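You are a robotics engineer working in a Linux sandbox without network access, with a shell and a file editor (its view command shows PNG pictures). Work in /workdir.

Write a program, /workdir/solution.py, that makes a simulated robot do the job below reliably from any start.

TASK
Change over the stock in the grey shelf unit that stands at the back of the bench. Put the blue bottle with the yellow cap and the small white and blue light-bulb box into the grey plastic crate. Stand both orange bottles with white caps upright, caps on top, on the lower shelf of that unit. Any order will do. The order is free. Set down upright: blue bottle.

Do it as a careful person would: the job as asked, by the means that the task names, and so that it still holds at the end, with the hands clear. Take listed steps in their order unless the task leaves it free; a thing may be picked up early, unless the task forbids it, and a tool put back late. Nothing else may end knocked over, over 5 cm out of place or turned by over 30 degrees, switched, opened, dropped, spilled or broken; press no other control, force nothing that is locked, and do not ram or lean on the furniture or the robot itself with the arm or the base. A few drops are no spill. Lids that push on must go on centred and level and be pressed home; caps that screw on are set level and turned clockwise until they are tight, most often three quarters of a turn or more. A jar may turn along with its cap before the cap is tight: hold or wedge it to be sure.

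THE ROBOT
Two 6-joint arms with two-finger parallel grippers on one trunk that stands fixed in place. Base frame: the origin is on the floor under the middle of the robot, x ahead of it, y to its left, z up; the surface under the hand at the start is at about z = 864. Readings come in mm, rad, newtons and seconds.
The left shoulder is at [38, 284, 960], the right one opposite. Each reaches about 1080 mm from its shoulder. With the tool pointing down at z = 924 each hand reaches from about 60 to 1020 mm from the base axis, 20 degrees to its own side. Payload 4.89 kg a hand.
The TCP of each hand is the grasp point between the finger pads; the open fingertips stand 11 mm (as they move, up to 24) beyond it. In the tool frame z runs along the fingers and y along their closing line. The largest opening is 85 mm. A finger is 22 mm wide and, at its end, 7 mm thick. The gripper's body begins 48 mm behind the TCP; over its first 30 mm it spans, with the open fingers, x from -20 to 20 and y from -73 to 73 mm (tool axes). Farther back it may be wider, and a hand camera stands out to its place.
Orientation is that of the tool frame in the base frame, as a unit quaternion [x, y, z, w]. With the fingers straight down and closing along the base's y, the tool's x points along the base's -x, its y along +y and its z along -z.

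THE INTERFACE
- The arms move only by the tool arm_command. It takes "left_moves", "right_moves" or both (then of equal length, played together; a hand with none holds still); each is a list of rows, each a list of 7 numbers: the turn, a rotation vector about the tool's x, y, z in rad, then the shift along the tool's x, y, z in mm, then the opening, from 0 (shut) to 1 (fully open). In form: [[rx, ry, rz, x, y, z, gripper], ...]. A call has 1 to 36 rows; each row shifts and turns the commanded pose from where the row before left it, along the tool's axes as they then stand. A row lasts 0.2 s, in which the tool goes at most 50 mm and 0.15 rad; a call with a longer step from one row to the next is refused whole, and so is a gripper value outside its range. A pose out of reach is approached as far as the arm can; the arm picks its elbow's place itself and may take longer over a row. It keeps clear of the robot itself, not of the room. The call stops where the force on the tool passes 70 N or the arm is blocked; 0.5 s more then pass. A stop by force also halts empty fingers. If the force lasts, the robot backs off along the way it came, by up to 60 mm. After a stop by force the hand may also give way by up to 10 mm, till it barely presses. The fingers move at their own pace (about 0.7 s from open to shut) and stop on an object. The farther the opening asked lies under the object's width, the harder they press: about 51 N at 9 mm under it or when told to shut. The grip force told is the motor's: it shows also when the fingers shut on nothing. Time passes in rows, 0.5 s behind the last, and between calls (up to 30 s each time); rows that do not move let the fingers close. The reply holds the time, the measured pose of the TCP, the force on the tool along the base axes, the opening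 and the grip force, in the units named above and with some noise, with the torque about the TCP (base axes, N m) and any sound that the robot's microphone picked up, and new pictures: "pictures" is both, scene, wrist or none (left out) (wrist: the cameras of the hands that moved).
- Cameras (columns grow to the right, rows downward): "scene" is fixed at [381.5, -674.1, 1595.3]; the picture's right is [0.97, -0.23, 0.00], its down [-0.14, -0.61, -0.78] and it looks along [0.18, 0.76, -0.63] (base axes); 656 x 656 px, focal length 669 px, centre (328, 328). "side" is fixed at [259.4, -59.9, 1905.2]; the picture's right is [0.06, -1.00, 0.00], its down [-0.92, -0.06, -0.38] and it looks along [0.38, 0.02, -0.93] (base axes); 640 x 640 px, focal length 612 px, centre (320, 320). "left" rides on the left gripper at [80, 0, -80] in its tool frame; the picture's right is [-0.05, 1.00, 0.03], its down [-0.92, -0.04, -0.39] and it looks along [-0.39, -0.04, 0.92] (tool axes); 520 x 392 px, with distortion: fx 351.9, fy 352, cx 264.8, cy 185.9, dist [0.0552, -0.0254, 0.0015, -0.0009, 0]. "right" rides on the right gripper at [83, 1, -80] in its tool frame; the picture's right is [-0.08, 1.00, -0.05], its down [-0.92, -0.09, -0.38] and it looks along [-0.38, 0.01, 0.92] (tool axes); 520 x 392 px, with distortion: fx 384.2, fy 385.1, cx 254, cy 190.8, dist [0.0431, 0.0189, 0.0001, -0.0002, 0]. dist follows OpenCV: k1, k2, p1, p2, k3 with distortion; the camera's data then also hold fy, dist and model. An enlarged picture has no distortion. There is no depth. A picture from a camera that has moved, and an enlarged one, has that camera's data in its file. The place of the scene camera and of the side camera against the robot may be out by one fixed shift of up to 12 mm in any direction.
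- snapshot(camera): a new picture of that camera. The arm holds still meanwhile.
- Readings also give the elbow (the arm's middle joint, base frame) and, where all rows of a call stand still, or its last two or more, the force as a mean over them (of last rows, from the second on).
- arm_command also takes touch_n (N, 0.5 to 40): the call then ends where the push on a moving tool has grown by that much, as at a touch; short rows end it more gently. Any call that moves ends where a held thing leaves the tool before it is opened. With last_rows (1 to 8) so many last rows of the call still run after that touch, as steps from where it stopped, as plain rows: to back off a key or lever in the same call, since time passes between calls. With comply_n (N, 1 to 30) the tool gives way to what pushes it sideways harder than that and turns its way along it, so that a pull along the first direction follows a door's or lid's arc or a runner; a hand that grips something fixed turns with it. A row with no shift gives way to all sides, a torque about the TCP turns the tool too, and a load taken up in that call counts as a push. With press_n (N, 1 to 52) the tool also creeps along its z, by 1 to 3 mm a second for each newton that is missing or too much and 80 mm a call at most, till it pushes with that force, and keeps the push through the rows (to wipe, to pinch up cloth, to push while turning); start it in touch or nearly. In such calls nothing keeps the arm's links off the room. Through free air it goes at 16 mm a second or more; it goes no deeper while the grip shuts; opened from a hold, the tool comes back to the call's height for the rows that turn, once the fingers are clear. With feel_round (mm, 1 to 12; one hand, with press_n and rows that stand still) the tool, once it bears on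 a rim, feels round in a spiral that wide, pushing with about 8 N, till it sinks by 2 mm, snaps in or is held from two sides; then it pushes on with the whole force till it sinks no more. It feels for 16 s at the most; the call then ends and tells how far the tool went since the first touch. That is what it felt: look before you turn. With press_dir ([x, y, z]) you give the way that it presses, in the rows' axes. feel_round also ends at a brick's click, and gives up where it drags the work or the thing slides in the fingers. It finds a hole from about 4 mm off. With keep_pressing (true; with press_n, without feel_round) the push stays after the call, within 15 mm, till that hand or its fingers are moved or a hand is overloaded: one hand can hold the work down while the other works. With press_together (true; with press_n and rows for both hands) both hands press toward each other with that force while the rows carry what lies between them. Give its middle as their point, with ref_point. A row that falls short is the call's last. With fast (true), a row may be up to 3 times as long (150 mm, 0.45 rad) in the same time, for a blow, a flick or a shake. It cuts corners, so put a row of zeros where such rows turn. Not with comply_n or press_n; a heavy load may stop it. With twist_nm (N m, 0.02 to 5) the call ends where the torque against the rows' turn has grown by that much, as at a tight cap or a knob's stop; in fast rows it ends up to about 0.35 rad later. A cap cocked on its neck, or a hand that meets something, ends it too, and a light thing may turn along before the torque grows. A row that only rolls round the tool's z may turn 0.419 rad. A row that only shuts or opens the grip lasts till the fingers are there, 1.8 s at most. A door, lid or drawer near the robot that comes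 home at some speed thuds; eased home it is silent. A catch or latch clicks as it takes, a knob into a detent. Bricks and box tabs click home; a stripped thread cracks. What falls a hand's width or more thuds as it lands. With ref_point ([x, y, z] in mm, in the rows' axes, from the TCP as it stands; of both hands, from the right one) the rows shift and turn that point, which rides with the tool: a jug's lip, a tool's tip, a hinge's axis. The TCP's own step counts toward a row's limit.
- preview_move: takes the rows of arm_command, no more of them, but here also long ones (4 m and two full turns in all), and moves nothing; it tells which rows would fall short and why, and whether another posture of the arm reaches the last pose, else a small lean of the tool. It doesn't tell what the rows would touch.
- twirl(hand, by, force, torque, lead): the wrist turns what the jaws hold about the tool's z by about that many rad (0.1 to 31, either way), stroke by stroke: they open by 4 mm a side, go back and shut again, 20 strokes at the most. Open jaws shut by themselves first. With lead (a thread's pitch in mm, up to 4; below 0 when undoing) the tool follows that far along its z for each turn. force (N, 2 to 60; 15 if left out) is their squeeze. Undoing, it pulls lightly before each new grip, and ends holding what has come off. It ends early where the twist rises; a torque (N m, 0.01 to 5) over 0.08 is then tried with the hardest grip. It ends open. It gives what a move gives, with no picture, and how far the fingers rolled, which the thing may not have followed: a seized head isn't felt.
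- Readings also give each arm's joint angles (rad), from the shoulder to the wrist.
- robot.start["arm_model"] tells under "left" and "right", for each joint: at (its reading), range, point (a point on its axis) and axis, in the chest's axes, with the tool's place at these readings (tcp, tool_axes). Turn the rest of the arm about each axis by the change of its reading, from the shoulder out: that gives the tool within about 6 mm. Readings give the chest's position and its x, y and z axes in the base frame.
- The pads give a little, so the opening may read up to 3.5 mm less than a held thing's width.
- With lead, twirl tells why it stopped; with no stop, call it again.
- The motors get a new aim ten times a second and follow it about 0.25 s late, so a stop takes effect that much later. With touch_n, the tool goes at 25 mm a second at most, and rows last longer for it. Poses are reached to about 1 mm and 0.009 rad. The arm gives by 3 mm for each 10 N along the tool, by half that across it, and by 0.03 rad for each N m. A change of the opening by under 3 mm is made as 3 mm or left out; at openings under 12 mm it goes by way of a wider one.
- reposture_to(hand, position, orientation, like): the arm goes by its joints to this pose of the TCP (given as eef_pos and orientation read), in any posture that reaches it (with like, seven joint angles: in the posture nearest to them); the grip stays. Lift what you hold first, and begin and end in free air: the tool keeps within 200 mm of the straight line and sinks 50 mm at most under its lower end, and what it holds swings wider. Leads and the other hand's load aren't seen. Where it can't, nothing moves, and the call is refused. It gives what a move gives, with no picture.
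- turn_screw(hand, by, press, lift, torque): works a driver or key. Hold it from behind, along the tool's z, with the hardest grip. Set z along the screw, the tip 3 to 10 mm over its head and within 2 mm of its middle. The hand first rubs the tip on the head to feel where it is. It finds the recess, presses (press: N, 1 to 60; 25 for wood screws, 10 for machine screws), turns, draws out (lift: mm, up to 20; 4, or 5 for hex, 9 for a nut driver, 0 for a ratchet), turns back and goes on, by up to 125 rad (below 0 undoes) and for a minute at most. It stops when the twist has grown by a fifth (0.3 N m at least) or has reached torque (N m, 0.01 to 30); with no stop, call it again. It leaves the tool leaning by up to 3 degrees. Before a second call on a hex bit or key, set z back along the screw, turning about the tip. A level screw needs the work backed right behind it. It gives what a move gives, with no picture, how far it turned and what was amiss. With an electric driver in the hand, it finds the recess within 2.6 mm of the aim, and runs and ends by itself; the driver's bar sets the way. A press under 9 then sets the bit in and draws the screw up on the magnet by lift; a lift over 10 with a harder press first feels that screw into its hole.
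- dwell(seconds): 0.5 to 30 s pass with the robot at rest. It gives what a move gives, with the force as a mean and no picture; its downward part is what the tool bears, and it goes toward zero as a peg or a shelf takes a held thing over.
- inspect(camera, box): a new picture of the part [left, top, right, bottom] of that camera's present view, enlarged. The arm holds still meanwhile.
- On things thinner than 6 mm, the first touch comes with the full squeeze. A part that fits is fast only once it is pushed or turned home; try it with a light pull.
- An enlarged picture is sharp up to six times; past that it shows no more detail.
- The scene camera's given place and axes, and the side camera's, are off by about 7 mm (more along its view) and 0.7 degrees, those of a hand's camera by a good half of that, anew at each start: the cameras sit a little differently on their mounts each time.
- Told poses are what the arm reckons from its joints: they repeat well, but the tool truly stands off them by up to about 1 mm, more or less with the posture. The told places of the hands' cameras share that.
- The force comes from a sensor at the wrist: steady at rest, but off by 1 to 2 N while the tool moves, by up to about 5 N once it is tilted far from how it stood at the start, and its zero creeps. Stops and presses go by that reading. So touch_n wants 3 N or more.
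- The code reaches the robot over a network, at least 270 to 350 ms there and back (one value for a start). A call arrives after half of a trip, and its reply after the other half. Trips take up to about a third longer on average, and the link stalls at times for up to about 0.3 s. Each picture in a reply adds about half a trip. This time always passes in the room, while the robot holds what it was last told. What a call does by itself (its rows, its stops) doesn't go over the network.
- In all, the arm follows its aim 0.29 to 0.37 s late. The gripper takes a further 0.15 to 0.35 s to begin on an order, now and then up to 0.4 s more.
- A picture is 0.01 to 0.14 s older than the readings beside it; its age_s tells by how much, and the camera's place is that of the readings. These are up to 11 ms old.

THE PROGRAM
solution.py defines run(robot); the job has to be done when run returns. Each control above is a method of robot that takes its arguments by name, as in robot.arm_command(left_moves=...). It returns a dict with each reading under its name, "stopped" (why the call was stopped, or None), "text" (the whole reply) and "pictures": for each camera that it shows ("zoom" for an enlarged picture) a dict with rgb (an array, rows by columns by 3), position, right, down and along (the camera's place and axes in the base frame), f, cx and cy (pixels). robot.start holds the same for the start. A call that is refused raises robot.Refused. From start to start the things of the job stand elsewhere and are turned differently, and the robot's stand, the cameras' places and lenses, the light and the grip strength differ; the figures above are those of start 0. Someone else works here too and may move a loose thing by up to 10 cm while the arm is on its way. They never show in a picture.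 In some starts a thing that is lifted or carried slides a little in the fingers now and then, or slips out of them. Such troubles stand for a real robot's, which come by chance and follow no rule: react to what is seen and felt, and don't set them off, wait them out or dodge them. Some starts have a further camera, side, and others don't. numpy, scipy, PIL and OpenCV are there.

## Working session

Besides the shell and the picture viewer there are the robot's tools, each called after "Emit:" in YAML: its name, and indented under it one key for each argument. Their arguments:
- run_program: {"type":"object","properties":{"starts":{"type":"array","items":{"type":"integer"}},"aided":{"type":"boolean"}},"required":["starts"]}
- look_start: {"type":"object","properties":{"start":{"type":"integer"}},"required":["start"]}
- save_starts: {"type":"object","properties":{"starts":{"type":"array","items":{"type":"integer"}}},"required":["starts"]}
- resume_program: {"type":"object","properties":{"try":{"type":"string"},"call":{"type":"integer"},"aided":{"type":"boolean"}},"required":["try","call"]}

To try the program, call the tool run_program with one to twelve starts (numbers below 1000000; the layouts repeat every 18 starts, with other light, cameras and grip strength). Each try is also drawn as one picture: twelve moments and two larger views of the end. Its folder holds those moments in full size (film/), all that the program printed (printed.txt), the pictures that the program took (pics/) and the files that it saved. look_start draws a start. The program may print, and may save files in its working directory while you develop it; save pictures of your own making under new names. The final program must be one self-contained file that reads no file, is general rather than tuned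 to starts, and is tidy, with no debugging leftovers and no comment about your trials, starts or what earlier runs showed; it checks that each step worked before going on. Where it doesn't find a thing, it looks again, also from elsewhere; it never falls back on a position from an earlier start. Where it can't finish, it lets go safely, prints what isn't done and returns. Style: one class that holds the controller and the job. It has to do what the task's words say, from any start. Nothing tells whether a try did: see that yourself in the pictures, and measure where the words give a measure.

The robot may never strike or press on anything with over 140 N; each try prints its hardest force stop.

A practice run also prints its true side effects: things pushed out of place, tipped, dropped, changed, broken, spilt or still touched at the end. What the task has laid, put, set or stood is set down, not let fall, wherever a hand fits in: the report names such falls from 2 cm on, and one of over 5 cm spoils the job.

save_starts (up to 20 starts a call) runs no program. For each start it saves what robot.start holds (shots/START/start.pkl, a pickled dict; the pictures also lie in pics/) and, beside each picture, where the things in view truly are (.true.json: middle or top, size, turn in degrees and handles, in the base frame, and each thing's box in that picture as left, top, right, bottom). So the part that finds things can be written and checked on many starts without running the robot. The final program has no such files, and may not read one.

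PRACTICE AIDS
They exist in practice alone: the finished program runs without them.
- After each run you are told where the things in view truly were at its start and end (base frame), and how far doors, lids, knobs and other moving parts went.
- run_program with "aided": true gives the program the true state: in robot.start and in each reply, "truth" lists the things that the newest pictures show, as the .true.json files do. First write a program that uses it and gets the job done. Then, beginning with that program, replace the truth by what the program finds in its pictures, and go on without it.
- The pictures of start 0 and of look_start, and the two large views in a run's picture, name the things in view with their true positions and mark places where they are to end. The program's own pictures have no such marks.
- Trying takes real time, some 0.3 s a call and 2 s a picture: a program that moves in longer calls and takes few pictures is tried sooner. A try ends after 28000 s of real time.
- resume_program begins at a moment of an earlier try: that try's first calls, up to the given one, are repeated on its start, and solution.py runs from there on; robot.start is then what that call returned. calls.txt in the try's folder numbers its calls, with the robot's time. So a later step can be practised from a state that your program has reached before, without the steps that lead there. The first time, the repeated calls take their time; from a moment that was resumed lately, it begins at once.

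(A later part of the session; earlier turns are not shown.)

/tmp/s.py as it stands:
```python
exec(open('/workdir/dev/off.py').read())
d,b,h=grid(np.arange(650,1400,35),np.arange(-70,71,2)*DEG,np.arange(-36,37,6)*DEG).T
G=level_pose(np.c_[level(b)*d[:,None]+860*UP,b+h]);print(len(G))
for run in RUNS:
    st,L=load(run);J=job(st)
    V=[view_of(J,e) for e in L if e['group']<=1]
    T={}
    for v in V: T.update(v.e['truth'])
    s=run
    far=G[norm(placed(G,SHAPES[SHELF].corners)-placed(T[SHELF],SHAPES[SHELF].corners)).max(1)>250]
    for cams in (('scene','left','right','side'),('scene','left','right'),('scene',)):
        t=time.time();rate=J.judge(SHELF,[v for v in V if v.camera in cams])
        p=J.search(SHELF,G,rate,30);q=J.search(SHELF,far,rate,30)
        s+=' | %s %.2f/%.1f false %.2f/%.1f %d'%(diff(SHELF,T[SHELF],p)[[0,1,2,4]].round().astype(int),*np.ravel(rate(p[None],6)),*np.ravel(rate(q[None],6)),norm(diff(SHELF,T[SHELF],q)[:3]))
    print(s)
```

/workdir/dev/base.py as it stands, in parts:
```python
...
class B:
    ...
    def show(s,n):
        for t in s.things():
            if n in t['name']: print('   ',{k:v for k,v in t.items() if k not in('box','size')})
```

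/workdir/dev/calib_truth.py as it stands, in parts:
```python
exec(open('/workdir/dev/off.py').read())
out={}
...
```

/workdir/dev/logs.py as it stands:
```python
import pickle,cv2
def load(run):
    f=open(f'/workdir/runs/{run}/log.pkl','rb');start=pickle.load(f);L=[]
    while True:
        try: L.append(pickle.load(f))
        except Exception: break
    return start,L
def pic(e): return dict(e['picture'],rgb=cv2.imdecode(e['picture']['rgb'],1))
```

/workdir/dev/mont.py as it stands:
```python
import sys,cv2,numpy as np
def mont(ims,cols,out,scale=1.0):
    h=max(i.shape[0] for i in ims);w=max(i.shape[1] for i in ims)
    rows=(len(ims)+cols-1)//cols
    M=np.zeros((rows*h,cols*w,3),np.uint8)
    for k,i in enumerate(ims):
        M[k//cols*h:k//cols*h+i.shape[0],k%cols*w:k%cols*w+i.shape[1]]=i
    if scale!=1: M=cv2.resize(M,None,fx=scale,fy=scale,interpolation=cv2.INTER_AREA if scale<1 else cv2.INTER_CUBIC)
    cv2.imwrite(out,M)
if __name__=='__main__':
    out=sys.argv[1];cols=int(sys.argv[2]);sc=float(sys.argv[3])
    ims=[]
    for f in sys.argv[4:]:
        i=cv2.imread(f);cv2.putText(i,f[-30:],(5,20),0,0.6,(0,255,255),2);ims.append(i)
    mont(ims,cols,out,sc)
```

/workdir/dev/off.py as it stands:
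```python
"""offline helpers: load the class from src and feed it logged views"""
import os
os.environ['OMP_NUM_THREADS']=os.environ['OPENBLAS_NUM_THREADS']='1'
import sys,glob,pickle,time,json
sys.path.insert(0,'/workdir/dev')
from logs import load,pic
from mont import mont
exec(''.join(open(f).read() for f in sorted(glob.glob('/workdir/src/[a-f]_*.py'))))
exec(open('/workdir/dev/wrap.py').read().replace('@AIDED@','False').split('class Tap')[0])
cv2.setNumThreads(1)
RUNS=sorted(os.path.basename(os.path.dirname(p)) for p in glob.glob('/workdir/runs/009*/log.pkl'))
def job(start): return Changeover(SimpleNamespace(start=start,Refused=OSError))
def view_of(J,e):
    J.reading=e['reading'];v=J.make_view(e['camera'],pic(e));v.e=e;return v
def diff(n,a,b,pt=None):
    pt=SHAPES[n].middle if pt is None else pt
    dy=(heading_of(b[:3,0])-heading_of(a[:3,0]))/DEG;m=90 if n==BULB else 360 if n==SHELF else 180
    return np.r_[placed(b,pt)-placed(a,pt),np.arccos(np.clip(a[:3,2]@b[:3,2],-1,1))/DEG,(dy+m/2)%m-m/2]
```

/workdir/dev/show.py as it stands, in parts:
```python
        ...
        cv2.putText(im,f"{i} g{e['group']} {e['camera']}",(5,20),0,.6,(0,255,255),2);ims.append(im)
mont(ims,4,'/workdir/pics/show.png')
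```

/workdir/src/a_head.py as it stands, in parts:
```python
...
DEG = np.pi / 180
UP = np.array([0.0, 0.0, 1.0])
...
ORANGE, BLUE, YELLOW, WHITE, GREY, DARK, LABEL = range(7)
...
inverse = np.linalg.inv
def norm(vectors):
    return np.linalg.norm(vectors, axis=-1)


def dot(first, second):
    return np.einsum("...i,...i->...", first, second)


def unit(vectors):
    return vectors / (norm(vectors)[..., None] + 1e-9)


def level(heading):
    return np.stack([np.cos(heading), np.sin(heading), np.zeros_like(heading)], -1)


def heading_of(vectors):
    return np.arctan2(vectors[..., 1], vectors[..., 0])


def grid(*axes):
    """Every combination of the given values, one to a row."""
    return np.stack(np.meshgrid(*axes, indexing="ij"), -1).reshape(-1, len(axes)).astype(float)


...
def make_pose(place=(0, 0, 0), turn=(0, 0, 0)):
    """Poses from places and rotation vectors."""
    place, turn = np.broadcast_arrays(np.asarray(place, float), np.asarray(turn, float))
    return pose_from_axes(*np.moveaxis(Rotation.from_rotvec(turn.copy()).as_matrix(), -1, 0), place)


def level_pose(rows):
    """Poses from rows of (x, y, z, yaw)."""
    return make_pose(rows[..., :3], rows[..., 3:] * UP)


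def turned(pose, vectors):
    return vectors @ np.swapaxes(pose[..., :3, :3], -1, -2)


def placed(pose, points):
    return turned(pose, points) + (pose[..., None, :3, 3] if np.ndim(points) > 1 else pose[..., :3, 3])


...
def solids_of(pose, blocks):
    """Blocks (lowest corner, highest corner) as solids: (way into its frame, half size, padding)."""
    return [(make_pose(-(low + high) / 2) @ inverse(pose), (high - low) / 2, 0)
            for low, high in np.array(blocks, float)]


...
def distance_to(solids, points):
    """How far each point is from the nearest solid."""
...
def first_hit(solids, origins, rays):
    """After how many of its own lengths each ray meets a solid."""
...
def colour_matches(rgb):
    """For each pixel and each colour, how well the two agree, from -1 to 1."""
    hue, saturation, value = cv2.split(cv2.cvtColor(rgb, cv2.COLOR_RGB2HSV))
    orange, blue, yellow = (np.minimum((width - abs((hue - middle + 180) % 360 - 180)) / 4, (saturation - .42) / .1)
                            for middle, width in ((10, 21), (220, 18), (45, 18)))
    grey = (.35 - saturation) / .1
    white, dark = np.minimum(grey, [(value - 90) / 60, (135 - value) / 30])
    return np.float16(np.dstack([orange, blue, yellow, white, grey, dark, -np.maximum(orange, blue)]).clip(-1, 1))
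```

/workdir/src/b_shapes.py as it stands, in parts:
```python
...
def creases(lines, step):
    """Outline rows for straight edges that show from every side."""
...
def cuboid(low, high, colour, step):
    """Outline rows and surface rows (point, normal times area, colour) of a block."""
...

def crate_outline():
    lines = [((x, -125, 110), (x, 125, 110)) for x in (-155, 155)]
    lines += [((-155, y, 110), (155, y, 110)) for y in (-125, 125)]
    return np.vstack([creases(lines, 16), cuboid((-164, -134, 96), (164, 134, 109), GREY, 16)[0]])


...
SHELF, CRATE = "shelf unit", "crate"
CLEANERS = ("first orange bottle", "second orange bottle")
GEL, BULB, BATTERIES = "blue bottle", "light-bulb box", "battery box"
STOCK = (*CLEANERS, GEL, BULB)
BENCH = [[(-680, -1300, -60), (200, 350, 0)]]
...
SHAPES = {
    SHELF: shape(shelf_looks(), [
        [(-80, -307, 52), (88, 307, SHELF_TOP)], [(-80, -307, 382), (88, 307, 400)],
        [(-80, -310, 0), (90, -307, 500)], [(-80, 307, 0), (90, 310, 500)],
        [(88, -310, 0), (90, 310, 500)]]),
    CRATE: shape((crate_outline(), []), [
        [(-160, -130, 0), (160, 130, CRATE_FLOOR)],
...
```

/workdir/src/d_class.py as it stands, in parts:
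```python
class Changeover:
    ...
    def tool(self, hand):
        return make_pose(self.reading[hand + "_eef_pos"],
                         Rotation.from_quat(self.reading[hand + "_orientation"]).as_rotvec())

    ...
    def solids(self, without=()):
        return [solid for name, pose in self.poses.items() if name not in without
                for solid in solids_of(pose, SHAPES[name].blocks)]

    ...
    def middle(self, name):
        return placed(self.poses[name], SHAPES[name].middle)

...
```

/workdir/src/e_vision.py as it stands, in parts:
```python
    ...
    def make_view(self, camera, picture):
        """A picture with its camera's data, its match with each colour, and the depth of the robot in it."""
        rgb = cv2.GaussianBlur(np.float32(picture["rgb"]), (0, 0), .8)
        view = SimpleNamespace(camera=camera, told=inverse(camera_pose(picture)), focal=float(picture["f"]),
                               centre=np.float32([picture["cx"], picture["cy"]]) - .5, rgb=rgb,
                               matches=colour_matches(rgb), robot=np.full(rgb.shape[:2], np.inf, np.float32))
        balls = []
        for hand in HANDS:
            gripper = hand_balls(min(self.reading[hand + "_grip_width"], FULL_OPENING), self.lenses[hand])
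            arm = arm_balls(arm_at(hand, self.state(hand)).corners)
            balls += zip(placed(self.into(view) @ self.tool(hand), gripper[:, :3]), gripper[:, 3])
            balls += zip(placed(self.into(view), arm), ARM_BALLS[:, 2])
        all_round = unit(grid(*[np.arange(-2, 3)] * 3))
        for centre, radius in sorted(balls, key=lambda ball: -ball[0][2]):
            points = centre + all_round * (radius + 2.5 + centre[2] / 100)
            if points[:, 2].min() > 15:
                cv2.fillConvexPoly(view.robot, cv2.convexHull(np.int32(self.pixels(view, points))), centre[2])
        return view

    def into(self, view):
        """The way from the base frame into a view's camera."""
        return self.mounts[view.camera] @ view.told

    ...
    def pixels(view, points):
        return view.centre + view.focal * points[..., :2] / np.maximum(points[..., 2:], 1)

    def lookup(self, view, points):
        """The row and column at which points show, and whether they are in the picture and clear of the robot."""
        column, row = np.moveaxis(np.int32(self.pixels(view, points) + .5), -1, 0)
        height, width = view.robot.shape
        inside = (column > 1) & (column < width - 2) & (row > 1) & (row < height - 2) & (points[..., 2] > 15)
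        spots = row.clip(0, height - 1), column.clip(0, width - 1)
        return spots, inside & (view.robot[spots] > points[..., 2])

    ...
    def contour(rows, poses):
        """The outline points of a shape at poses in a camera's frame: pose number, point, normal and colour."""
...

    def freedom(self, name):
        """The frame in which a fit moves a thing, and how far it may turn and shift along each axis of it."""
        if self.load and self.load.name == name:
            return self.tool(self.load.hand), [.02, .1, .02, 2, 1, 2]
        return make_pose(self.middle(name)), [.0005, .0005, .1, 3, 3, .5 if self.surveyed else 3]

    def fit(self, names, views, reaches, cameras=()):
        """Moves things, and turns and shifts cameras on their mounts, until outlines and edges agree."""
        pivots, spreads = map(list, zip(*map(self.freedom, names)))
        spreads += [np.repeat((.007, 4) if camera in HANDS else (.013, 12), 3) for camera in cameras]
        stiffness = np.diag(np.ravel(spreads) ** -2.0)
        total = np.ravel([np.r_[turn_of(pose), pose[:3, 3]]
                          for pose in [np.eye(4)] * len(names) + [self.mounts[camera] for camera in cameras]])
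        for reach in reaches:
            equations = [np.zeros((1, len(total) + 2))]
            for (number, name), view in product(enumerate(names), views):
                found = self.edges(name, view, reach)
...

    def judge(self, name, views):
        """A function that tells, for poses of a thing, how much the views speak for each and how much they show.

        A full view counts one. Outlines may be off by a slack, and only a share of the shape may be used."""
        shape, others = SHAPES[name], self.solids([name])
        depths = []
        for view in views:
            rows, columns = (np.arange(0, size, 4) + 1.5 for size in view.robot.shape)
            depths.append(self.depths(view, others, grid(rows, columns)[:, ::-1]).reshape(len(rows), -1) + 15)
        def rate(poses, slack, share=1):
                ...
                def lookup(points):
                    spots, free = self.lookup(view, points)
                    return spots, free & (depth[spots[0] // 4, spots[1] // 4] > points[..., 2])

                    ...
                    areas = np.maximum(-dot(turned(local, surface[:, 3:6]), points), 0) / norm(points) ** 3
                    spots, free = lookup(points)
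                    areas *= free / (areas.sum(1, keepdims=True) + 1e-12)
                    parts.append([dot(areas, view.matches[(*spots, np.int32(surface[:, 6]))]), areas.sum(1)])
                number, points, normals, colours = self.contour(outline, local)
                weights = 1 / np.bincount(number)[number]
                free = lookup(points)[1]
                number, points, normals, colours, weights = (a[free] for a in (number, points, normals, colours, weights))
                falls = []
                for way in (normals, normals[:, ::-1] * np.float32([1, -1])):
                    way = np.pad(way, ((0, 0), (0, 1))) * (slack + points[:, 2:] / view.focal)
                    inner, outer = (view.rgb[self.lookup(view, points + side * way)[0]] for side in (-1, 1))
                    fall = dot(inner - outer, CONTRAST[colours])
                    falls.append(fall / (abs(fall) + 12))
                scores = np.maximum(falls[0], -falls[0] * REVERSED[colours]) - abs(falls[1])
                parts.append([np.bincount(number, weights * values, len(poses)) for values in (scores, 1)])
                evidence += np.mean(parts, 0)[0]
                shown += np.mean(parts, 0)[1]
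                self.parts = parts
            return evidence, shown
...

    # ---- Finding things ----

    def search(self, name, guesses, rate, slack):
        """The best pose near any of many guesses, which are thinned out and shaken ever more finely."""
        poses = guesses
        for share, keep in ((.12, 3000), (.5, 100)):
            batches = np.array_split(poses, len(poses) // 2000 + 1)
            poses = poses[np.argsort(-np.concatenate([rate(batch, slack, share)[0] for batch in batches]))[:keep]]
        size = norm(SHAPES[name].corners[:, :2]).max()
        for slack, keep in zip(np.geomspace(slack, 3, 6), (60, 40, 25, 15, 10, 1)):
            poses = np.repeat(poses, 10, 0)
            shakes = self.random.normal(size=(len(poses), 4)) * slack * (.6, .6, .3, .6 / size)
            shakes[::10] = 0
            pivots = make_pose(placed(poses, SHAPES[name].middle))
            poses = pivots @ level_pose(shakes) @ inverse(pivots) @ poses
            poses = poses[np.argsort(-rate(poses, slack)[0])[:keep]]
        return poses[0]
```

```bash
cd /workdir && python3 - <<'EOF'
p='/workdir/src/a_head.py';s=open(p).read()
s=s.replace('''    return np.float16(np.dstack([orange, blue, yellow, white, grey, dark, -np.maximum(orange, blue)]).clip(-1, 1))''','''    matches = np.dstack([orange, blue, yellow, white, grey, dark, -np.maximum(orange, blue)])
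    return np.float16(matches.clip(-1, np.float32([1, 1, 1, .3, .1, 0, .1])))''')
s=s.replace('how well the two agree, from -1 to 1.','how well the two agree, from -1 to 1; common colours tell little.')
open(p,'w').write(s)
EOF
python3 /tmp/s.py
```

```text
20306
009_start100 | [ 6 19 -4  0] 0.45/3.4 false 0.15/3.0 95 | [ 3 19 -4 -1] 0.34/2.4 false 0.11/2.0 191 | [ 5 20 -3  0] 0.10/0.7 false 0.03/0.5 361
009_start101 | [ -7  30 -12   0] 0.34/3.0 false 0.16/1.9 190 | [  4   2 -11   0] 0.25/2.1 false 0.14/1.4 192 | [ -4   5 -13   0] 0.09/0.8 false 0.08/0.3 193
009_start102 | [ 0  2 -7  1] 0.41/3.3 false 0.24/3.2 101 | [ 6 12 -2  0] 0.31/2.5 false 0.21/2.7 123 | [-28   7 -12   1] 0.16/0.9 false 0.08/0.9 118
009_start103 | [-4 -4 -2  0] 0.32/2.8 false 0.15/1.7 225 | [ 0  6 -2  1] 0.20/1.9 false 0.10/1.2 413 | [ -2 -19  16   0] 0.13/0.7 false 0.08/0.5 263
009_start104 | [ -3  11 -11  -1] 0.40/3.0 false 0.16/2.5 98 | [ 6  4 -9  0] 0.25/1.9 false 0.11/1.3 725 | [-5 25 -7  0] 0.15/0.7 false 0.17/1.0 594
009_start106 | [-14 -17  -2   0] 0.37/2.6 false 0.14/2.2 298 | [-17 -25   0   1] 0.27/1.9 false 0.10/1.3 320 | [-12 -21  -3   1] 0.10/0.6 false 0.07/0.7 232
009_start109 | [-10   5  -3   1] 0.41/2.9 false 0.17/2.3 453 | [-7  7 -3  0] 0.28/1.9 false 0.10/1.3 293 | [-13 -21   7   1] 0.13/0.8 false 0.07/0.6 265
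009_start110 | [-7 -3  5  0] 0.46/3.1 false 0.16/2.5 262 | [-2 -7  1  0] 0.36/2.2 false 0.12/1.5 278 | [-4 -6  3  0] 0.17/0.9 false 0.08/0.9 354
009_start111 | [ 0 13 -7  2] 0.29/3.1 false 0.15/2.0 289 | [ 7 45 -7 -1] 0.24/2.3 false 0.16/1.7 275 | [ 3 16  8  1] 0.13/1.0 false 0.12/0.6 324
009_start113 | [  4   0 -16   0] 0.52/2.8 false 0.18/2.3 187 | [  4  18 -16   0] 0.34/1.9 false 0.09/1.5 191 | [-5 19  3  0] 0.17/0.8 false 0.08/0.6 194
009_start114 | [-5 17  8 -1] 0.42/3.3 false 0.15/2.6 304 | [ 0 25 -4  0] 0.25/2.4 false 0.14/2.0 309 | [-12 -46  11   1] 0.10/0.7 false 0.05/0.5 317
009_start116 | [-25  27   7  -1] 0.42/3.2 false 0.17/1.2 506 | [ -7   2 -13   0] 0.27/2.2 false 0.14/1.8 110 | [ -8  10 -10   0] 0.14/0.8 false 0.07/0.3 242
```

```bash
cd /workdir && cat > /tmp/e.py <<'EOF'
exec(open('/workdir/dev/off.py').read())
def edge_map(rgb):
    light=cv2.GaussianBlur(np.log(rgb+25),(0,0),1.0)
    dx,dy=(np.int16(cv2.Sobel(light,-1,*o)*1000) for o in((1,0),(0,1)))
    return cv2.Canny(dx,dy,60,120,L2gradient=True)
def edge_map(rgb):
    light=cv2.GaussianBlur(np.log(rgb.mean(2)+25),(0,0),1.0)
    dx,dy=(np.int16(cv2.Sobel(light,-1,*o)*1000) for o in((1,0),(0,1)))
    return cv2.Canny(dx,dy,50,110,L2gradient=True)
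ims=[]
for run,ids in (('009_start111',(0,1,2,5)),('009_start106',(0,1,2,9)),('009_start100',(3,9,10,11))):
    st,L=load(run);J=job(st)
    for i in ids:
        v=view_of(J,L[i]);im=np.uint8(v.rgb[...,::-1]).copy();im[edge_map(v.rgb)>0]=(0,255,0);im[np.isfinite(v.robot),2]=200
        ims.append(cv2.resize(im,(480,480),interpolation=cv2.INTER_AREA))
mont(ims,4,'/workdir/pics/show.png')
EOF
python3 /tmp/e.py
```

```text
(no output)
```

View /workdir/pics/show.png

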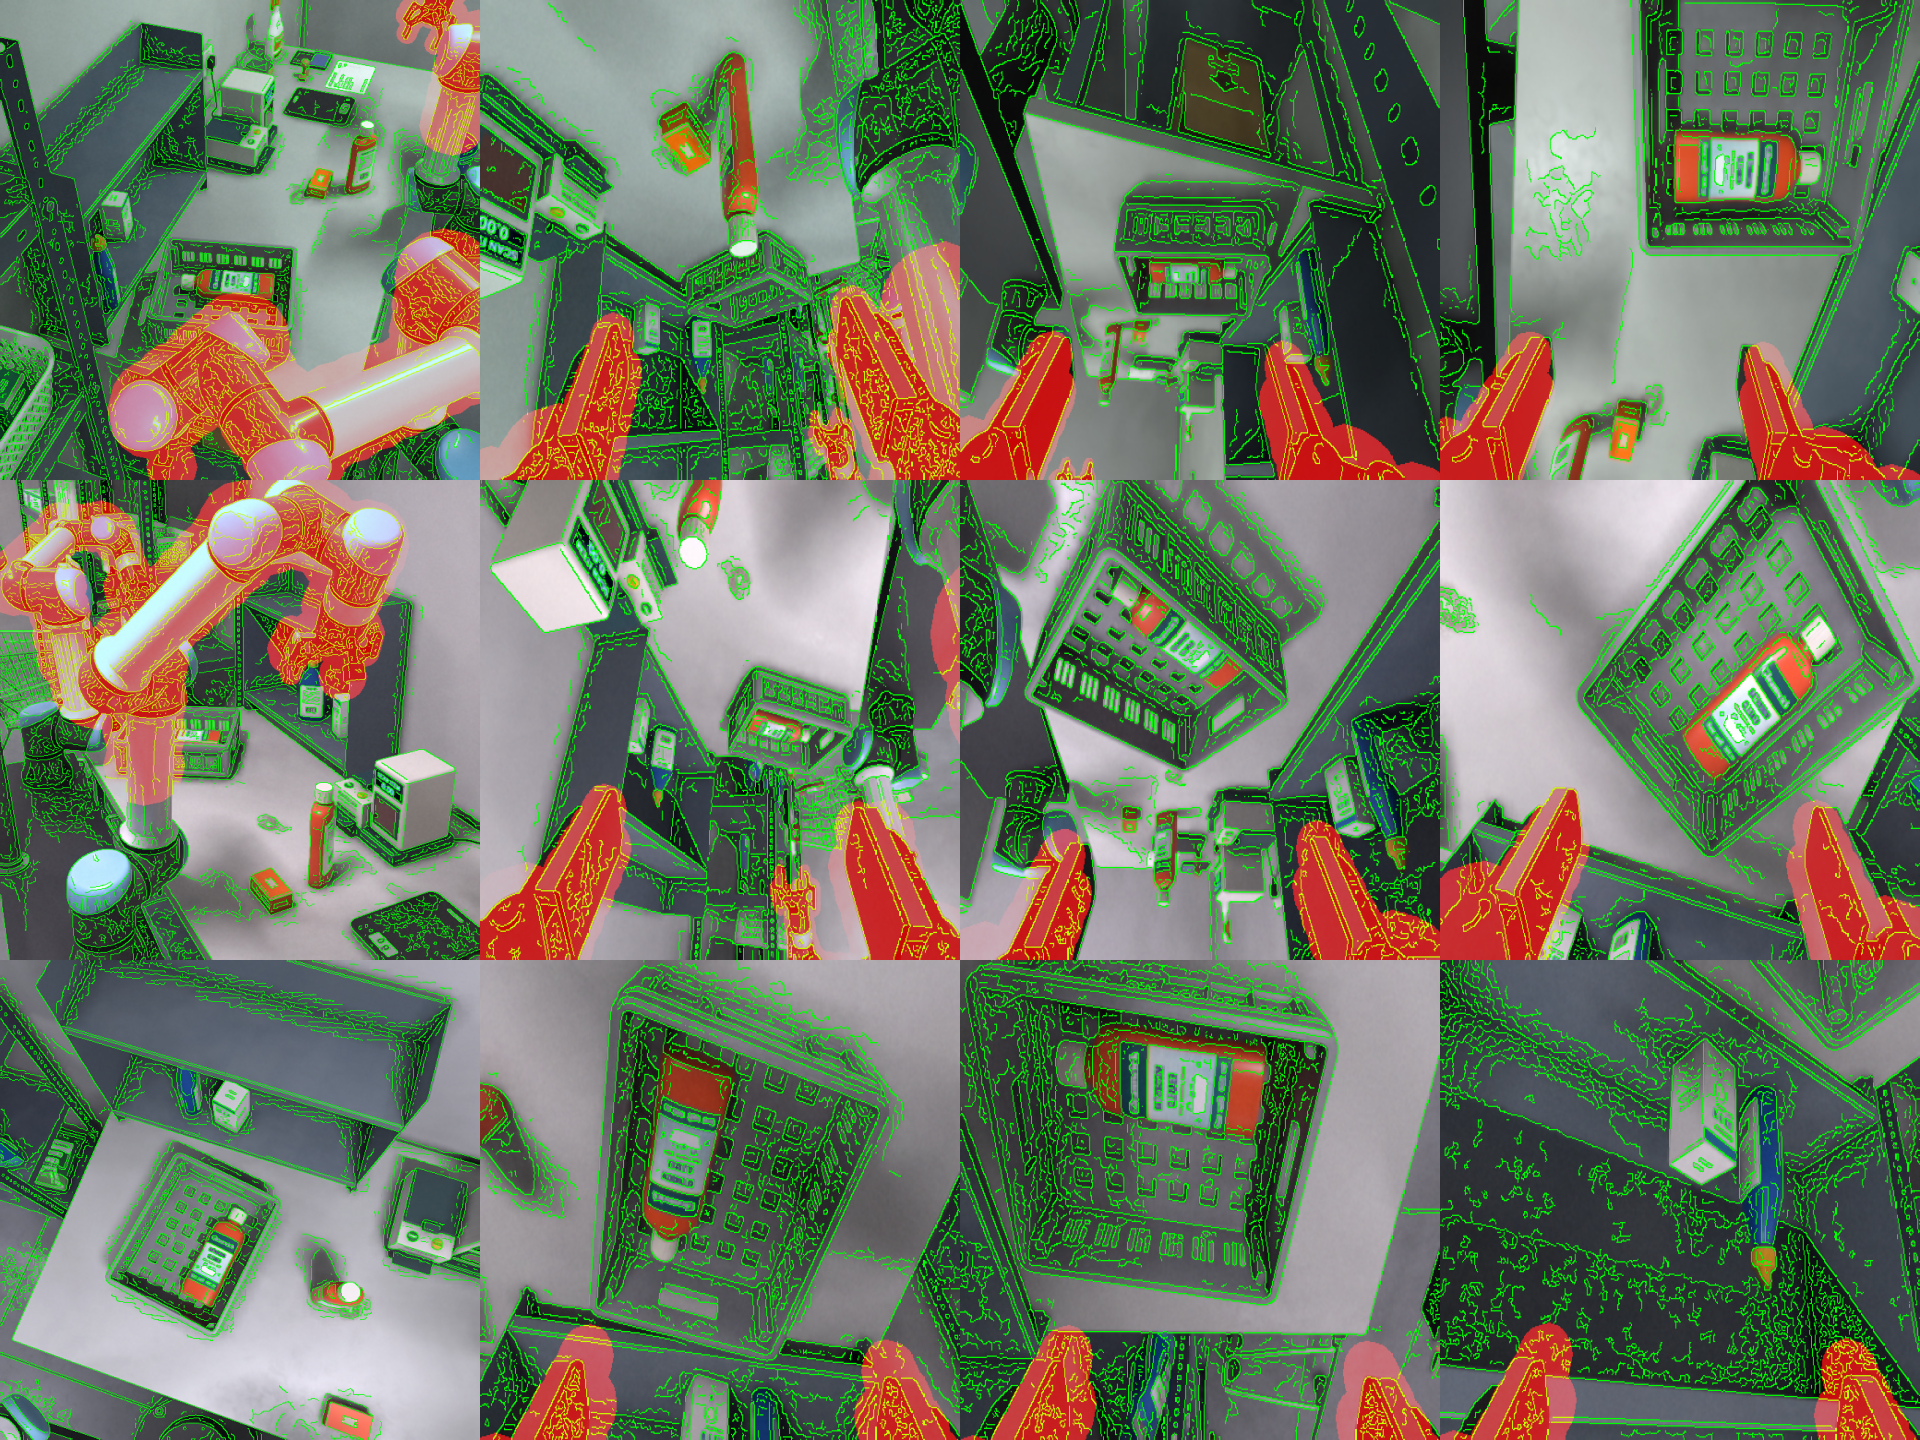

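```bash
cd /workdir && cp src/e_vision.py /tmp/e_contrast.py && python3 - <<'EOF'
p='/workdir/src/a_head.py';s=open(p).read()
s+='''def edge_distances(rgb):
    """For each of eight directions and each pixel, the distance to the nearest edge that faces that way."""
    light = cv2.GaussianBlur(np.log(rgb + 40), (0, 0), .8)
    across, down = (np.int16(1000 * cv2.Sobel(light, -1, *order)) for order in ((1, 0), (0, 1)))
    edges = cv2.Canny(across, down, LOW, HIGH, L2gradient=True) > 0
    doubled = np.angle(((across + 1j * np.float32(down)) ** 2).sum(2))
    masks = [np.uint8(~edges | (np.cos(doubled - way * np.pi / 4) < .85)) for way in range(8)]
    return np.float16([cv2.distanceTransform(mask, cv2.DIST_L2, 3).clip(0, 999) for mask in masks])
LOW,HIGH=90,180

'''
open(p,'w').write(s)
p='/workdir/src/e_vision.py';s=open(p).read()
a=s.index('                falls = []');b=s.index('                parts.append([np.bincount')
s=s[:a]+'''                spots, way = self.lookup(view, points)[0], np.int32(heading_of(normals) * 8 / np.pi + 8.5)
                reach = 1.5 + slack * view.focal / points[:, 2]
                along, across = (np.maximum(1 - (view.distances[((way + turn) % 8, *spots)] / reach) ** 2, 0) for turn in (0, 4))
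                scores = along - across - .1
'''+s[b:]
s=s.replace('matches=colour_matches(rgb),','matches=colour_matches(rgb), distances=edge_distances(rgb),')
open(p,'w').write(s)
EOF
python3 /tmp/s.py
```

```text
20306
009_start100 | [4 4 2 0] 0.78/3.4 false 0.26/3.2 222 | [6 4 2 0] 0.58/2.4 false 0.23/2.0 193 | [ 16  26 -12   1] 0.18/0.7 false 0.06/0.5 340
009_start101 | [-7 11 -2  0] 0.65/3.0 false 0.33/2.8 242 | [-8 11 -3  1] 0.51/2.2 false 0.20/1.3 188 | [-11  -4   0   0] 0.23/0.8 false 0.16/0.3 189
009_start102 | [  3   4 -14   1] 0.71/3.3 false 0.28/2.8 157 | [1 3 6 1] 0.52/2.5 false 0.24/2.2 199 | [ -8   4 -15   1] 0.29/0.9 false 0.10/0.9 120
009_start103 | [-1  7  1  0] 0.48/2.6 false 0.32/2.3 216 | [ 10  -1 -11   0] 0.36/1.9 false 0.20/1.7 275 | [ 15   0 -20   0] 0.22/0.8 false 0.11/0.7 244
009_start104 | [  3   6 -11  -1] 0.64/3.0 false 0.18/3.0 243 | [-9  0  7  1] 0.38/2.0 false 0.14/1.0 394 | [ 3 21 -9 -1] 0.26/0.7 false 0.15/0.3 283
009_start106 | [-6 -9  0  0] 0.62/2.6 false 0.18/2.5 224 | [-10 -26   2  -1] 0.42/1.8 false 0.14/1.6 235 | [-32 -63  13   2] 0.17/0.6 false 0.08/0.6 279
009_start109 | [-3  3 -2  0] 0.62/2.9 false 0.24/2.6 220 | [-5 -2 -1  1] 0.44/1.9 false 0.18/1.8 222 | [-7  5 -1  1] 0.23/0.8 false 0.10/1.0 270
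009_start110 | [-9 -1  8  1] 0.85/3.1 false 0.27/2.5 270 | [-7 -7  7  0] 0.58/2.2 false 0.19/1.7 289 | [ -4 -10   7   0] 0.30/0.9 false 0.14/0.4 344
009_start111 | [ 4 10 -4  1] 0.51/3.0 false 0.17/1.6 337 | [ 9 50 -4 -3] 0.38/2.3 false 0.20/1.4 338 | [11  6 -2  0] 0.24/1.0 false 0.21/0.5 325
009_start113 | [ 2  2 -2  0] 0.72/2.7 false 0.13/0.9 860 | [ 3 12 -3  0] 0.49/1.8 false 0.18/1.6 204 | [ 3 13 -2  0] 0.26/0.8 false 0.07/0.3 615
009_start114 | [-5  9  2  1] 0.71/3.3 false 0.28/2.9 217 | [ -6 -27   1   2] 0.46/2.3 false 0.20/1.7 457 | [  4 -18 -16   2] 0.21/0.7 false 0.11/0.5 221
009_start116 | [ -7   3 -17  -1] 0.57/3.2 false 0.28/2.7 216 | [-9 15  3  1] 0.50/2.1 false 0.15/1.3 218 | [ -3   4 -12   0] 0.27/0.8 false 0.14/0.9 350
```

```bash
cd /workdir && python3 - <<'EOF'
p='/workdir/src/e_vision.py';s=open(p).read()
a=s.index('    def freedom(self, name):');b=s.index('    def fit(self')
s=s[:a]+'''    def holding(self, name):
        return self.load is not None and self.load.name == name

    def freedom(self, name, poses):
        """For poses of a thing, the frame in which it can move, and how freely it turns and shifts on each axis."""
        if self.holding(name):
            return self.tool(self.load.hand), np.array([.01, .06, .01, 2, .7, 2])
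        askew = abs(poses[..., 2, :3]).max(-1, keepdims=True) < np.cos(2 * DEG)
        turn = 3 / norm(SHAPES[name].corners[:, :2]).max()
        spreads = np.where(askew, [.03, .03, turn, 3, 3, 3], [.0005, .0005, turn, 3, 3, 1 if self.surveyed else 2])
        return make_pose(placed(poses, SHAPES[name].middle)), spreads

'''+s[b:]
s=s.replace("pivots, spreads = map(list, zip(*map(self.freedom, names)))","pivots, spreads = map(list, zip(*(self.freedom(name, self.poses[name]) for name in names)))")
a=s.index('    def judge(self')
s=s[:a]+'''    # ---- Finding things ----

    def judge(self, name, views):
        """A function that tells, for poses of a thing, how much the views speak for each and how much they show.

        A full view counts one. Outlines may be off by a slack; a share of the shape is quicker to rate."""
        shape, others = SHAPES[name], self.solids([name])
        screens = []
        for view in views:
            rows, columns = (np.arange(0, size, 4) + 1.5 for size in view.robot.shape)
            depths = self.depths(view, others, grid(rows, columns)[:, ::-1]).reshape(len(rows), -1)
            screens.append(np.float32(depths + 10).repeat(4, 0).repeat(4, 1))

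        def rate(poses, slack, share=1):
            outline, surface = (rows[:int(share * len(rows))] for rows in (shape.outline, shape.surface))
            totals = np.zeros((2, len(poses)))
            for view, screen in zip(views, screens):
                local = np.float32(self.into(view) @ poses)
                points = placed(local, surface[:, :3])
                areas = np.maximum(-dot(turned(local, surface[:, 3:6]), points), 0) / dot(points, points) ** 1.5
                spots, free = self.lookup(view, points)
                areas *= (free & (screen[spots] > points[..., 2])) / (areas.sum(1, keepdims=True) + 1e-12)
                totals += dot(areas, view.matches[(*spots, np.int32(surface[:, 6]))]), areas.sum(1)

                number, points, normals, _ = self.contour(outline, local)
                spots, free = self.lookup(view, points)
                lengths = (free & (screen[spots] > points[:, 2])) / np.bincount(number)[number]
                reach = view.focal * (slack / np.maximum(points[:, 2], 1) + (.003 if self.surveyed else .012))
                ways = np.int32(heading_of(normals) * 8 / np.pi + [[8.5], [12.5]]) % 8
                along, across = np.maximum(1 - (view.distances[(ways, *spots)] / reach) ** 2, 0)
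                totals += [np.bincount(number, lengths * part, len(poses)) for part in (along - across - .1, 1)]
            return totals / 2
        return rate

    def guesses(self, name):
        """Ever wider sets of poses that a thing may have, each with the slack that its spacing calls for."""
        if name == SHELF:
            distance, bearing, turn = grid(np.arange(650, 1450, 35), np.arange(-80, 81, 2), np.arange(-36, 37, 6)).T
            yield level_pose(np.c_[level(bearing * DEG) * distance[:, None] + 860 * UP, (bearing + turn) * DEG]), 30
        elif self.holding(name):
            moves = grid([0], np.arange(-100, 101, 5) * DEG, [0], np.arange(-30, 31, 10), [0], np.arange(-30, 31, 10))
            yield self.tool(self.load.hand) @ make_pose(moves[:, 3:], moves[:, :3]) @ self.load.grip, 8
        else:
            tilts = (0, 90) if name in STOCK else (0,)
            if name in self.poses:
                near = self.middle(name) + grid(*[np.arange(-135, 136, 15)] * 2, [0])
                yield self.resting(name, near, tilts), 12
            bench = grid(np.arange(-650, 60, 25), np.arange(-725, 330, 25), [0])
            yield self.resting(name, placed(self.poses[SHELF], bench), tilts), 18

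    def resting(self, name, points, tilts):
        """The poses of a thing, turned any way, that rests on bench, shelf or crate at some points."""
        shape, bench = SHAPES[name], self.poses[SHELF]
        supports = solids_of(bench, BENCH) + self.solids([name, BATTERIES, *STOCK])
        points = points * (1, 1, 0) + (bench[2, 3] + 300) * UP
        points -= np.minimum(first_hit(supports, points, 0 * points - UP), 300)[:, None] * UP
        yaws, tilts = grid(np.arange(0, 360, 24), tilts).T[..., None] * DEG
        turns = make_pose(turn=yaws * UP) @ make_pose(turn=tilts * (1, 0, 0)) @ make_pose(-shape.middle)
        turns[:, 2, 3] -= placed(turns, shape.corners)[..., 2].min(1)
        poses = (make_pose(points)[:, None] @ turns).reshape(-1, 4, 4)
        return poses[(name == CRATE) | (distance_to(self.solids([name]), placed(poses, shape.middle)) > 12)]

    def search(self, name, rate, poses, slack):
        """The best pose near any of many, which are thinned out and then shaken ever more finely."""
        for share, keep in ((.12, 1000), (.5, 60)):
            batches = np.array_split(poses, len(poses) // 1000 + 1)
            poses = poses[np.argsort(-np.concatenate([rate(batch, slack, share)[0] for batch in batches]))[:keep]]
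        for slack, keep in zip(np.geomspace(slack, 4, 7), (40, 25, 15, 10, 10, 10, 1)):
            poses = np.repeat(poses, 10, 0)
            pivots, spreads = self.freedom(name, poses)
            shakes = self.random.normal(size=(len(poses), 6)) * spreads * slack / 5
            shakes[::10] = 0
            poses = pivots @ make_pose(shakes[:, 3:], shakes[:, :3]) @ inverse(pivots) @ poses
            poses = poses[np.argsort(-rate(poses, slack)[0])[:keep]]
        return poses[0]

    def calibrate(self, views):
        for name in SHAPES:
            self.poses.pop(name, None)
            self.poses[name] = self.search(name, self.judge(name, views), *next(self.guesses(name)))
        self.rough = dict(self.poses)
        self.fit(list(self.poses), views, (25, 20, 14, 10), list(self.cameras))
        self.fit(list(self.poses), views, (10, 7, 5, 4, 3), list(self.cameras))
        self.surveyed = True
'''
open(p,'w').write(s)
p='/workdir/src/b_shapes.py';s=open(p).read()
s=s.replace('def crate_outline():','def crate_looks():').replace('''    return np.vstack([creases(lines, 16), cuboid((-164, -134, 96), (164, 134, 109), GREY, 16)[0]])
''','''    rim, surface = cuboid((-164, -134, 96), (164, 134, 109), GREY, 16)
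    return np.vstack([creases(lines, 16), rim]), surface[:0]
''').replace('(crate_outline(), [])','crate_looks()')
open(p,'w').write(s)
EOF
cat > dev/t_cal.py <<'EOF'
exec(open('/workdir/dev/off.py').read())
drop=sys.argv[1].split(',')
for run in sys.argv[2:] or RUNS:
    st,L=load(run);J=job(st);t=time.time()
    V=[view_of(J,e) for e in L if e['group']<=10];t1=time.time()
    T={}
    for v in V: T.update(v.e['truth'])
    V=[v for v in V if v.camera not in drop]
    J.calibrate(V)
    if norm(J.poses[CLEANERS[0]][:3,3]-T[CLEANERS[0]][:3,3])>norm(J.poses[CLEANERS[0]][:3,3]-T[CLEANERS[1]][:3,3]): T[CLEANERS[0]],T[CLEANERS[1]]=T[CLEANERS[1]],T[CLEANERS[0]]
    s='%s %.0fs'%(run[-3:],time.time()-t1)
    for n in SHAPES:
        e,a=J.judge(n,V)(J.poses[n][None],2)[:,0]
        d=diff(n,T[n],J.poses[n]) if n in T else np.zeros(5)
        s+=' |%s %.0f>%.0f %.0f° q%.2f/%.0f'%(n[:3],norm(diff(n,T[n],J.rough[n])[:3]) if n in T else -1,norm(d[:3]),abs(d[3:]).max(),e/a,a)
    print(s,flush=True)
EOF
python3 dev/t_cal.py none > /tmp/a.txt & python3 dev/t_cal.py side > /tmp/b.txt; wait; cat /tmp/a.txt /tmp/b.txt
```

```text
100 29s |she 8>1 0° q0.27/7 |cra 3>2 0° q0.73/5 |fir 5>1 0° q0.49/9 |sec 4>1 0° q0.52/9 |blu 7>1 0° q0.59/7 |lig 132>134 90° q0.19/9 |bat 5>3 0° q0.72/5
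101 29s |she 13>2 0° q0.25/6 |cra 5>2 0° q0.70/5 |fir 3>1 0° q0.52/9 |sec 4>1 0° q0.44/8 |blu 5>1 1° q0.56/8 |lig 5>0 1° q0.51/10 |bat 7>3 1° q0.85/5
102 29s |she 7>2 0° q0.27/7 |cra 5>2 0° q0.66/5 |fir 3>2 0° q0.47/9 |sec 5>3 0° q0.49/6 |blu 10>4 0° q0.50/7 |lig 9>3 1° q0.57/10 |bat 8>3 0° q0.81/6
103 29s |she 28>2 0° q0.21/6 |cra 3>1 0° q0.70/5 |fir 7>1 0° q0.47/8 |sec 8>1 1° q0.52/9 |blu 1>1 0° q0.57/9 |lig 162>169 90° q0.18/10 |bat 8>3 1° q0.79/7
104 29s |she 9>2 0° q0.30/6 |cra 4>1 0° q0.67/5 |fir 6>1 0° q0.41/8 |sec 5>2 0° q0.42/7 |blu 5>1 1° q0.58/8 |lig 187>194 90° q0.16/10 |bat 4>1 1° q0.81/8
106 29s |she 14>1 0° q0.23/6 |cra 8>2 0° q0.67/4 |fir 3>2 0° q0.47/8 |sec 4>2 1° q0.42/7 |blu 3>2 0° q0.53/8 |lig 203>209 90° q0.17/11 |bat -1>0 0° q0.80/6
109 29s |she 9>3 1° q0.23/6 |cra 10>1 0° q0.66/4 |fir 6>1 0° q0.44/9 |sec 4>2 0° q0.46/7 |blu 5>1 1° q0.57/8 |lig 168>168 90° q0.18/10 |bat 8>3 0° q0.77/9
110 29s |she 5>2 0° q0.26/6 |cra 4>1 0° q0.70/5 |fir 11>3 0° q0.52/10 |sec 8>1 1° q0.48/8 |blu 19>3 1° q0.49/6 |lig 283>286 90° q0.16/9 |bat 3>2 0° q0.79/9
111 30s |she 10>3 0° q0.22/7 |cra 7>2 0° q0.67/5 |fir 4>2 1° q0.48/8 |sec 5>1 0° q0.51/7 |blu 6>1 2° q0.56/8 |lig 558>550 90° q0.16/8 |bat -1>0 0° q0.77/9
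113 28s |she 22>2 0° q0.29/6 |cra 2>1 0° q0.74/5 |fir 6>1 0° q0.51/9 |sec 3>3 2° q0.46/6 |blu 3>2 2° q0.56/5 |lig 159>164 90° q0.23/9 |bat 9>1 1° q0.72/7
114 29s |she 4>0 0° q0.25/7 |cra 4>2 0° q0.72/5 |fir 5>1 1° q0.46/10 |sec 9>0 0° q0.50/9 |blu 9>2 0° q0.48/6 |lig 269>259 90° q0.16/7 |bat 6>2 0° q0.75/6
116 29s |she 16>2 0° q0.28/7 |cra 4>3 0° q0.70/4 |fir 6>1 1° q0.46/9 |sec 6>2 0° q0.48/6 |blu 3>2 1° q0.55/7 |lig 256>264 90° q0.17/11 |bat 5>3 0° q0.84/5
100 25s |she 7>1 0° q0.26/5 |cra 3>2 0° q0.71/4 |fir 4>1 0° q0.51/7 |sec 6>1 0° q0.51/7 |blu 8>2 1° q0.57/6 |lig 112>108 90° q0.18/7 |bat 6>3 0° q0.76/4
101 25s |she 15>2 0° q0.25/4 |cra 6>1 0° q0.67/4 |fir 4>1 0° q0.52/7 |sec 2>1 0° q0.45/6 |blu 5>1 1° q0.56/7 |lig 4>0 1° q0.50/8 |bat 15>3 0° q0.82/3
102 24s |she 6>2 0° q0.25/6 |cra 5>2 0° q0.63/4 |fir 6>2 0° q0.47/7 |sec 7>3 0° q0.49/5 |blu 8>3 2° q0.52/6 |lig 7>3 1° q0.56/8 |bat 10>3 0° q0.82/4
103 25s |she 18>1 0° q0.20/4 |cra 5>1 1° q0.67/4 |fir 4>1 0° q0.46/6 |sec 7>1 1° q0.51/7 |blu 3>2 0° q0.58/7 |lig 156>166 90° q0.19/8 |bat 12>3 2° q0.76/5
104 24s |she 10>2 0° q0.30/4 |cra 4>1 0° q0.66/4 |fir 5>1 0° q0.43/7 |sec 9>2 0° q0.43/6 |blu 5>1 1° q0.60/6 |lig 190>196 90° q0.13/8 |bat 5>1 1° q0.81/7
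106 24s |she 8>2 0° q0.22/4 |cra 7>3 0° q0.67/3 |fir 6>2 0° q0.47/6 |sec 9>2 1° q0.44/6 |blu 1>2 0° q0.53/6 |lig 207>206 90° q0.16/10 |bat -1>0 0° q0.79/5
109 24s |she 6>3 0° q0.24/4 |cra 9>1 0° q0.67/3 |fir 6>1 0° q0.44/8 |sec 8>1 0° q0.48/6 |blu 9>1 1° q0.61/5 |lig 8>1 1° q0.52/6 |bat 7>3 0° q0.77/7
110 25s |she 7>3 0° q0.24/5 |cra 1>2 0° q0.67/4 |fir 6>1 1° q0.50/6 |sec 8>3 0° q0.51/8 |blu 17>2 3° q0.51/5 |lig 289>296 90° q0.15/7 |bat 4>2 0° q0.78/7
111 25s |she 7>3 0° q0.23/5 |cra 8>1 0° q0.62/4 |fir 8>1 1° q0.47/6 |sec 6>1 0° q0.50/7 |blu 2>1 1° q0.56/6 |lig 538>543 90° q0.16/8 |bat -1>0 0° q0.77/7
113 25s |she 22>2 0° q0.30/4 |cra 1>1 0° q0.72/4 |fir 4>1 0° q0.49/7 |sec 9>4 2° q0.50/4 |blu 6>2 0° q0.54/4 |lig 162>164 90° q0.25/7 |bat 4>2 1° q0.71/5
114 25s |she 21>1 0° q0.22/5 |cra 3>1 0° q0.69/4 |fir 10>1 1° q0.44/8 |sec 7>0 0° q0.48/7 |blu 9>2 1° q0.49/5 |lig 106>108 90° q0.20/9 |bat 6>1 0° q0.71/4
116 24s |she 11>1 0° q0.27/5 |cra 3>3 0° q0.71/3 |fir 5>2 1° q0.46/7 |sec 8>3 0° q0.49/6 |blu 3>2 1° q0.56/5 |lig 264>265 90° q0.19/8 |bat 4>3 0° q0.84/5
```

```bash
cd /workdir && cat > /tmp/b.py <<'EOF'
exec(open('/workdir/dev/off.py').read())
C=pickle.load(open('/workdir/dev/cal.pkl','rb'));ims=[]
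for run in RUNS[:4]:
    st,L=load(run);J=job(st);J.mounts,J.poses=C[run]
    V=[view_of(J,e) for e in L if e['group']<=10]
    P=J.poses[BULB]
    for k in range(4):
        n=level(np.array(k*np.pi/2));t=np.cross(UP,n)
        g=grid(np.arange(125,-10,-.5),np.arange(-40,40,.5));pts=placed(P,30*n+g[:,1:]*t+g[:,:1]*UP)
        def sc(v):
            c=placed(J.into(v),pts[::500]);return J.lookup(v,c)[1].mean()**4*(-unit(c[0])@turned(J.into(v)@P,n))*v.focal/norm(c[0])
        v=max(V,key=sc)
        if sc(v)<.3: continue
        uv=np.float32(J.pixels(v,placed(J.into(v),pts))).reshape(270,160,2)
        im=cv2.remap(v.rgb,uv,None,1);hsv=cv2.cvtColor(im,cv2.COLOR_RGB2HSV)[:,30:130].mean(1);z=125-np.arange(270)/2
        band=(hsv[:,1]>(hsv[:,1].max()+np.median(hsv[:,1]))/2)&(z>80)&(z<113)
        print(run,k,z[band].min(),z[band].max(),hsv[hsv[:,1].argmax()]*(1,100,1))
        ims.append(np.uint8(im[...,::-1]))
mont(ims,len(ims),'/workdir/pics/show.png')
EOF
python3 /tmp/b.py
```

```text
Traceback (most recent call last):
  File "/tmp/b.py", line 17, in <module>
    print(run,k,z[band].min(),z[band].max(),hsv[hsv[:,1].argmax()]*(1,100,1))
                ~~~~~~~~~~~^^
ValueError: zero-size array to reduction operation minimum which has no identity
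```

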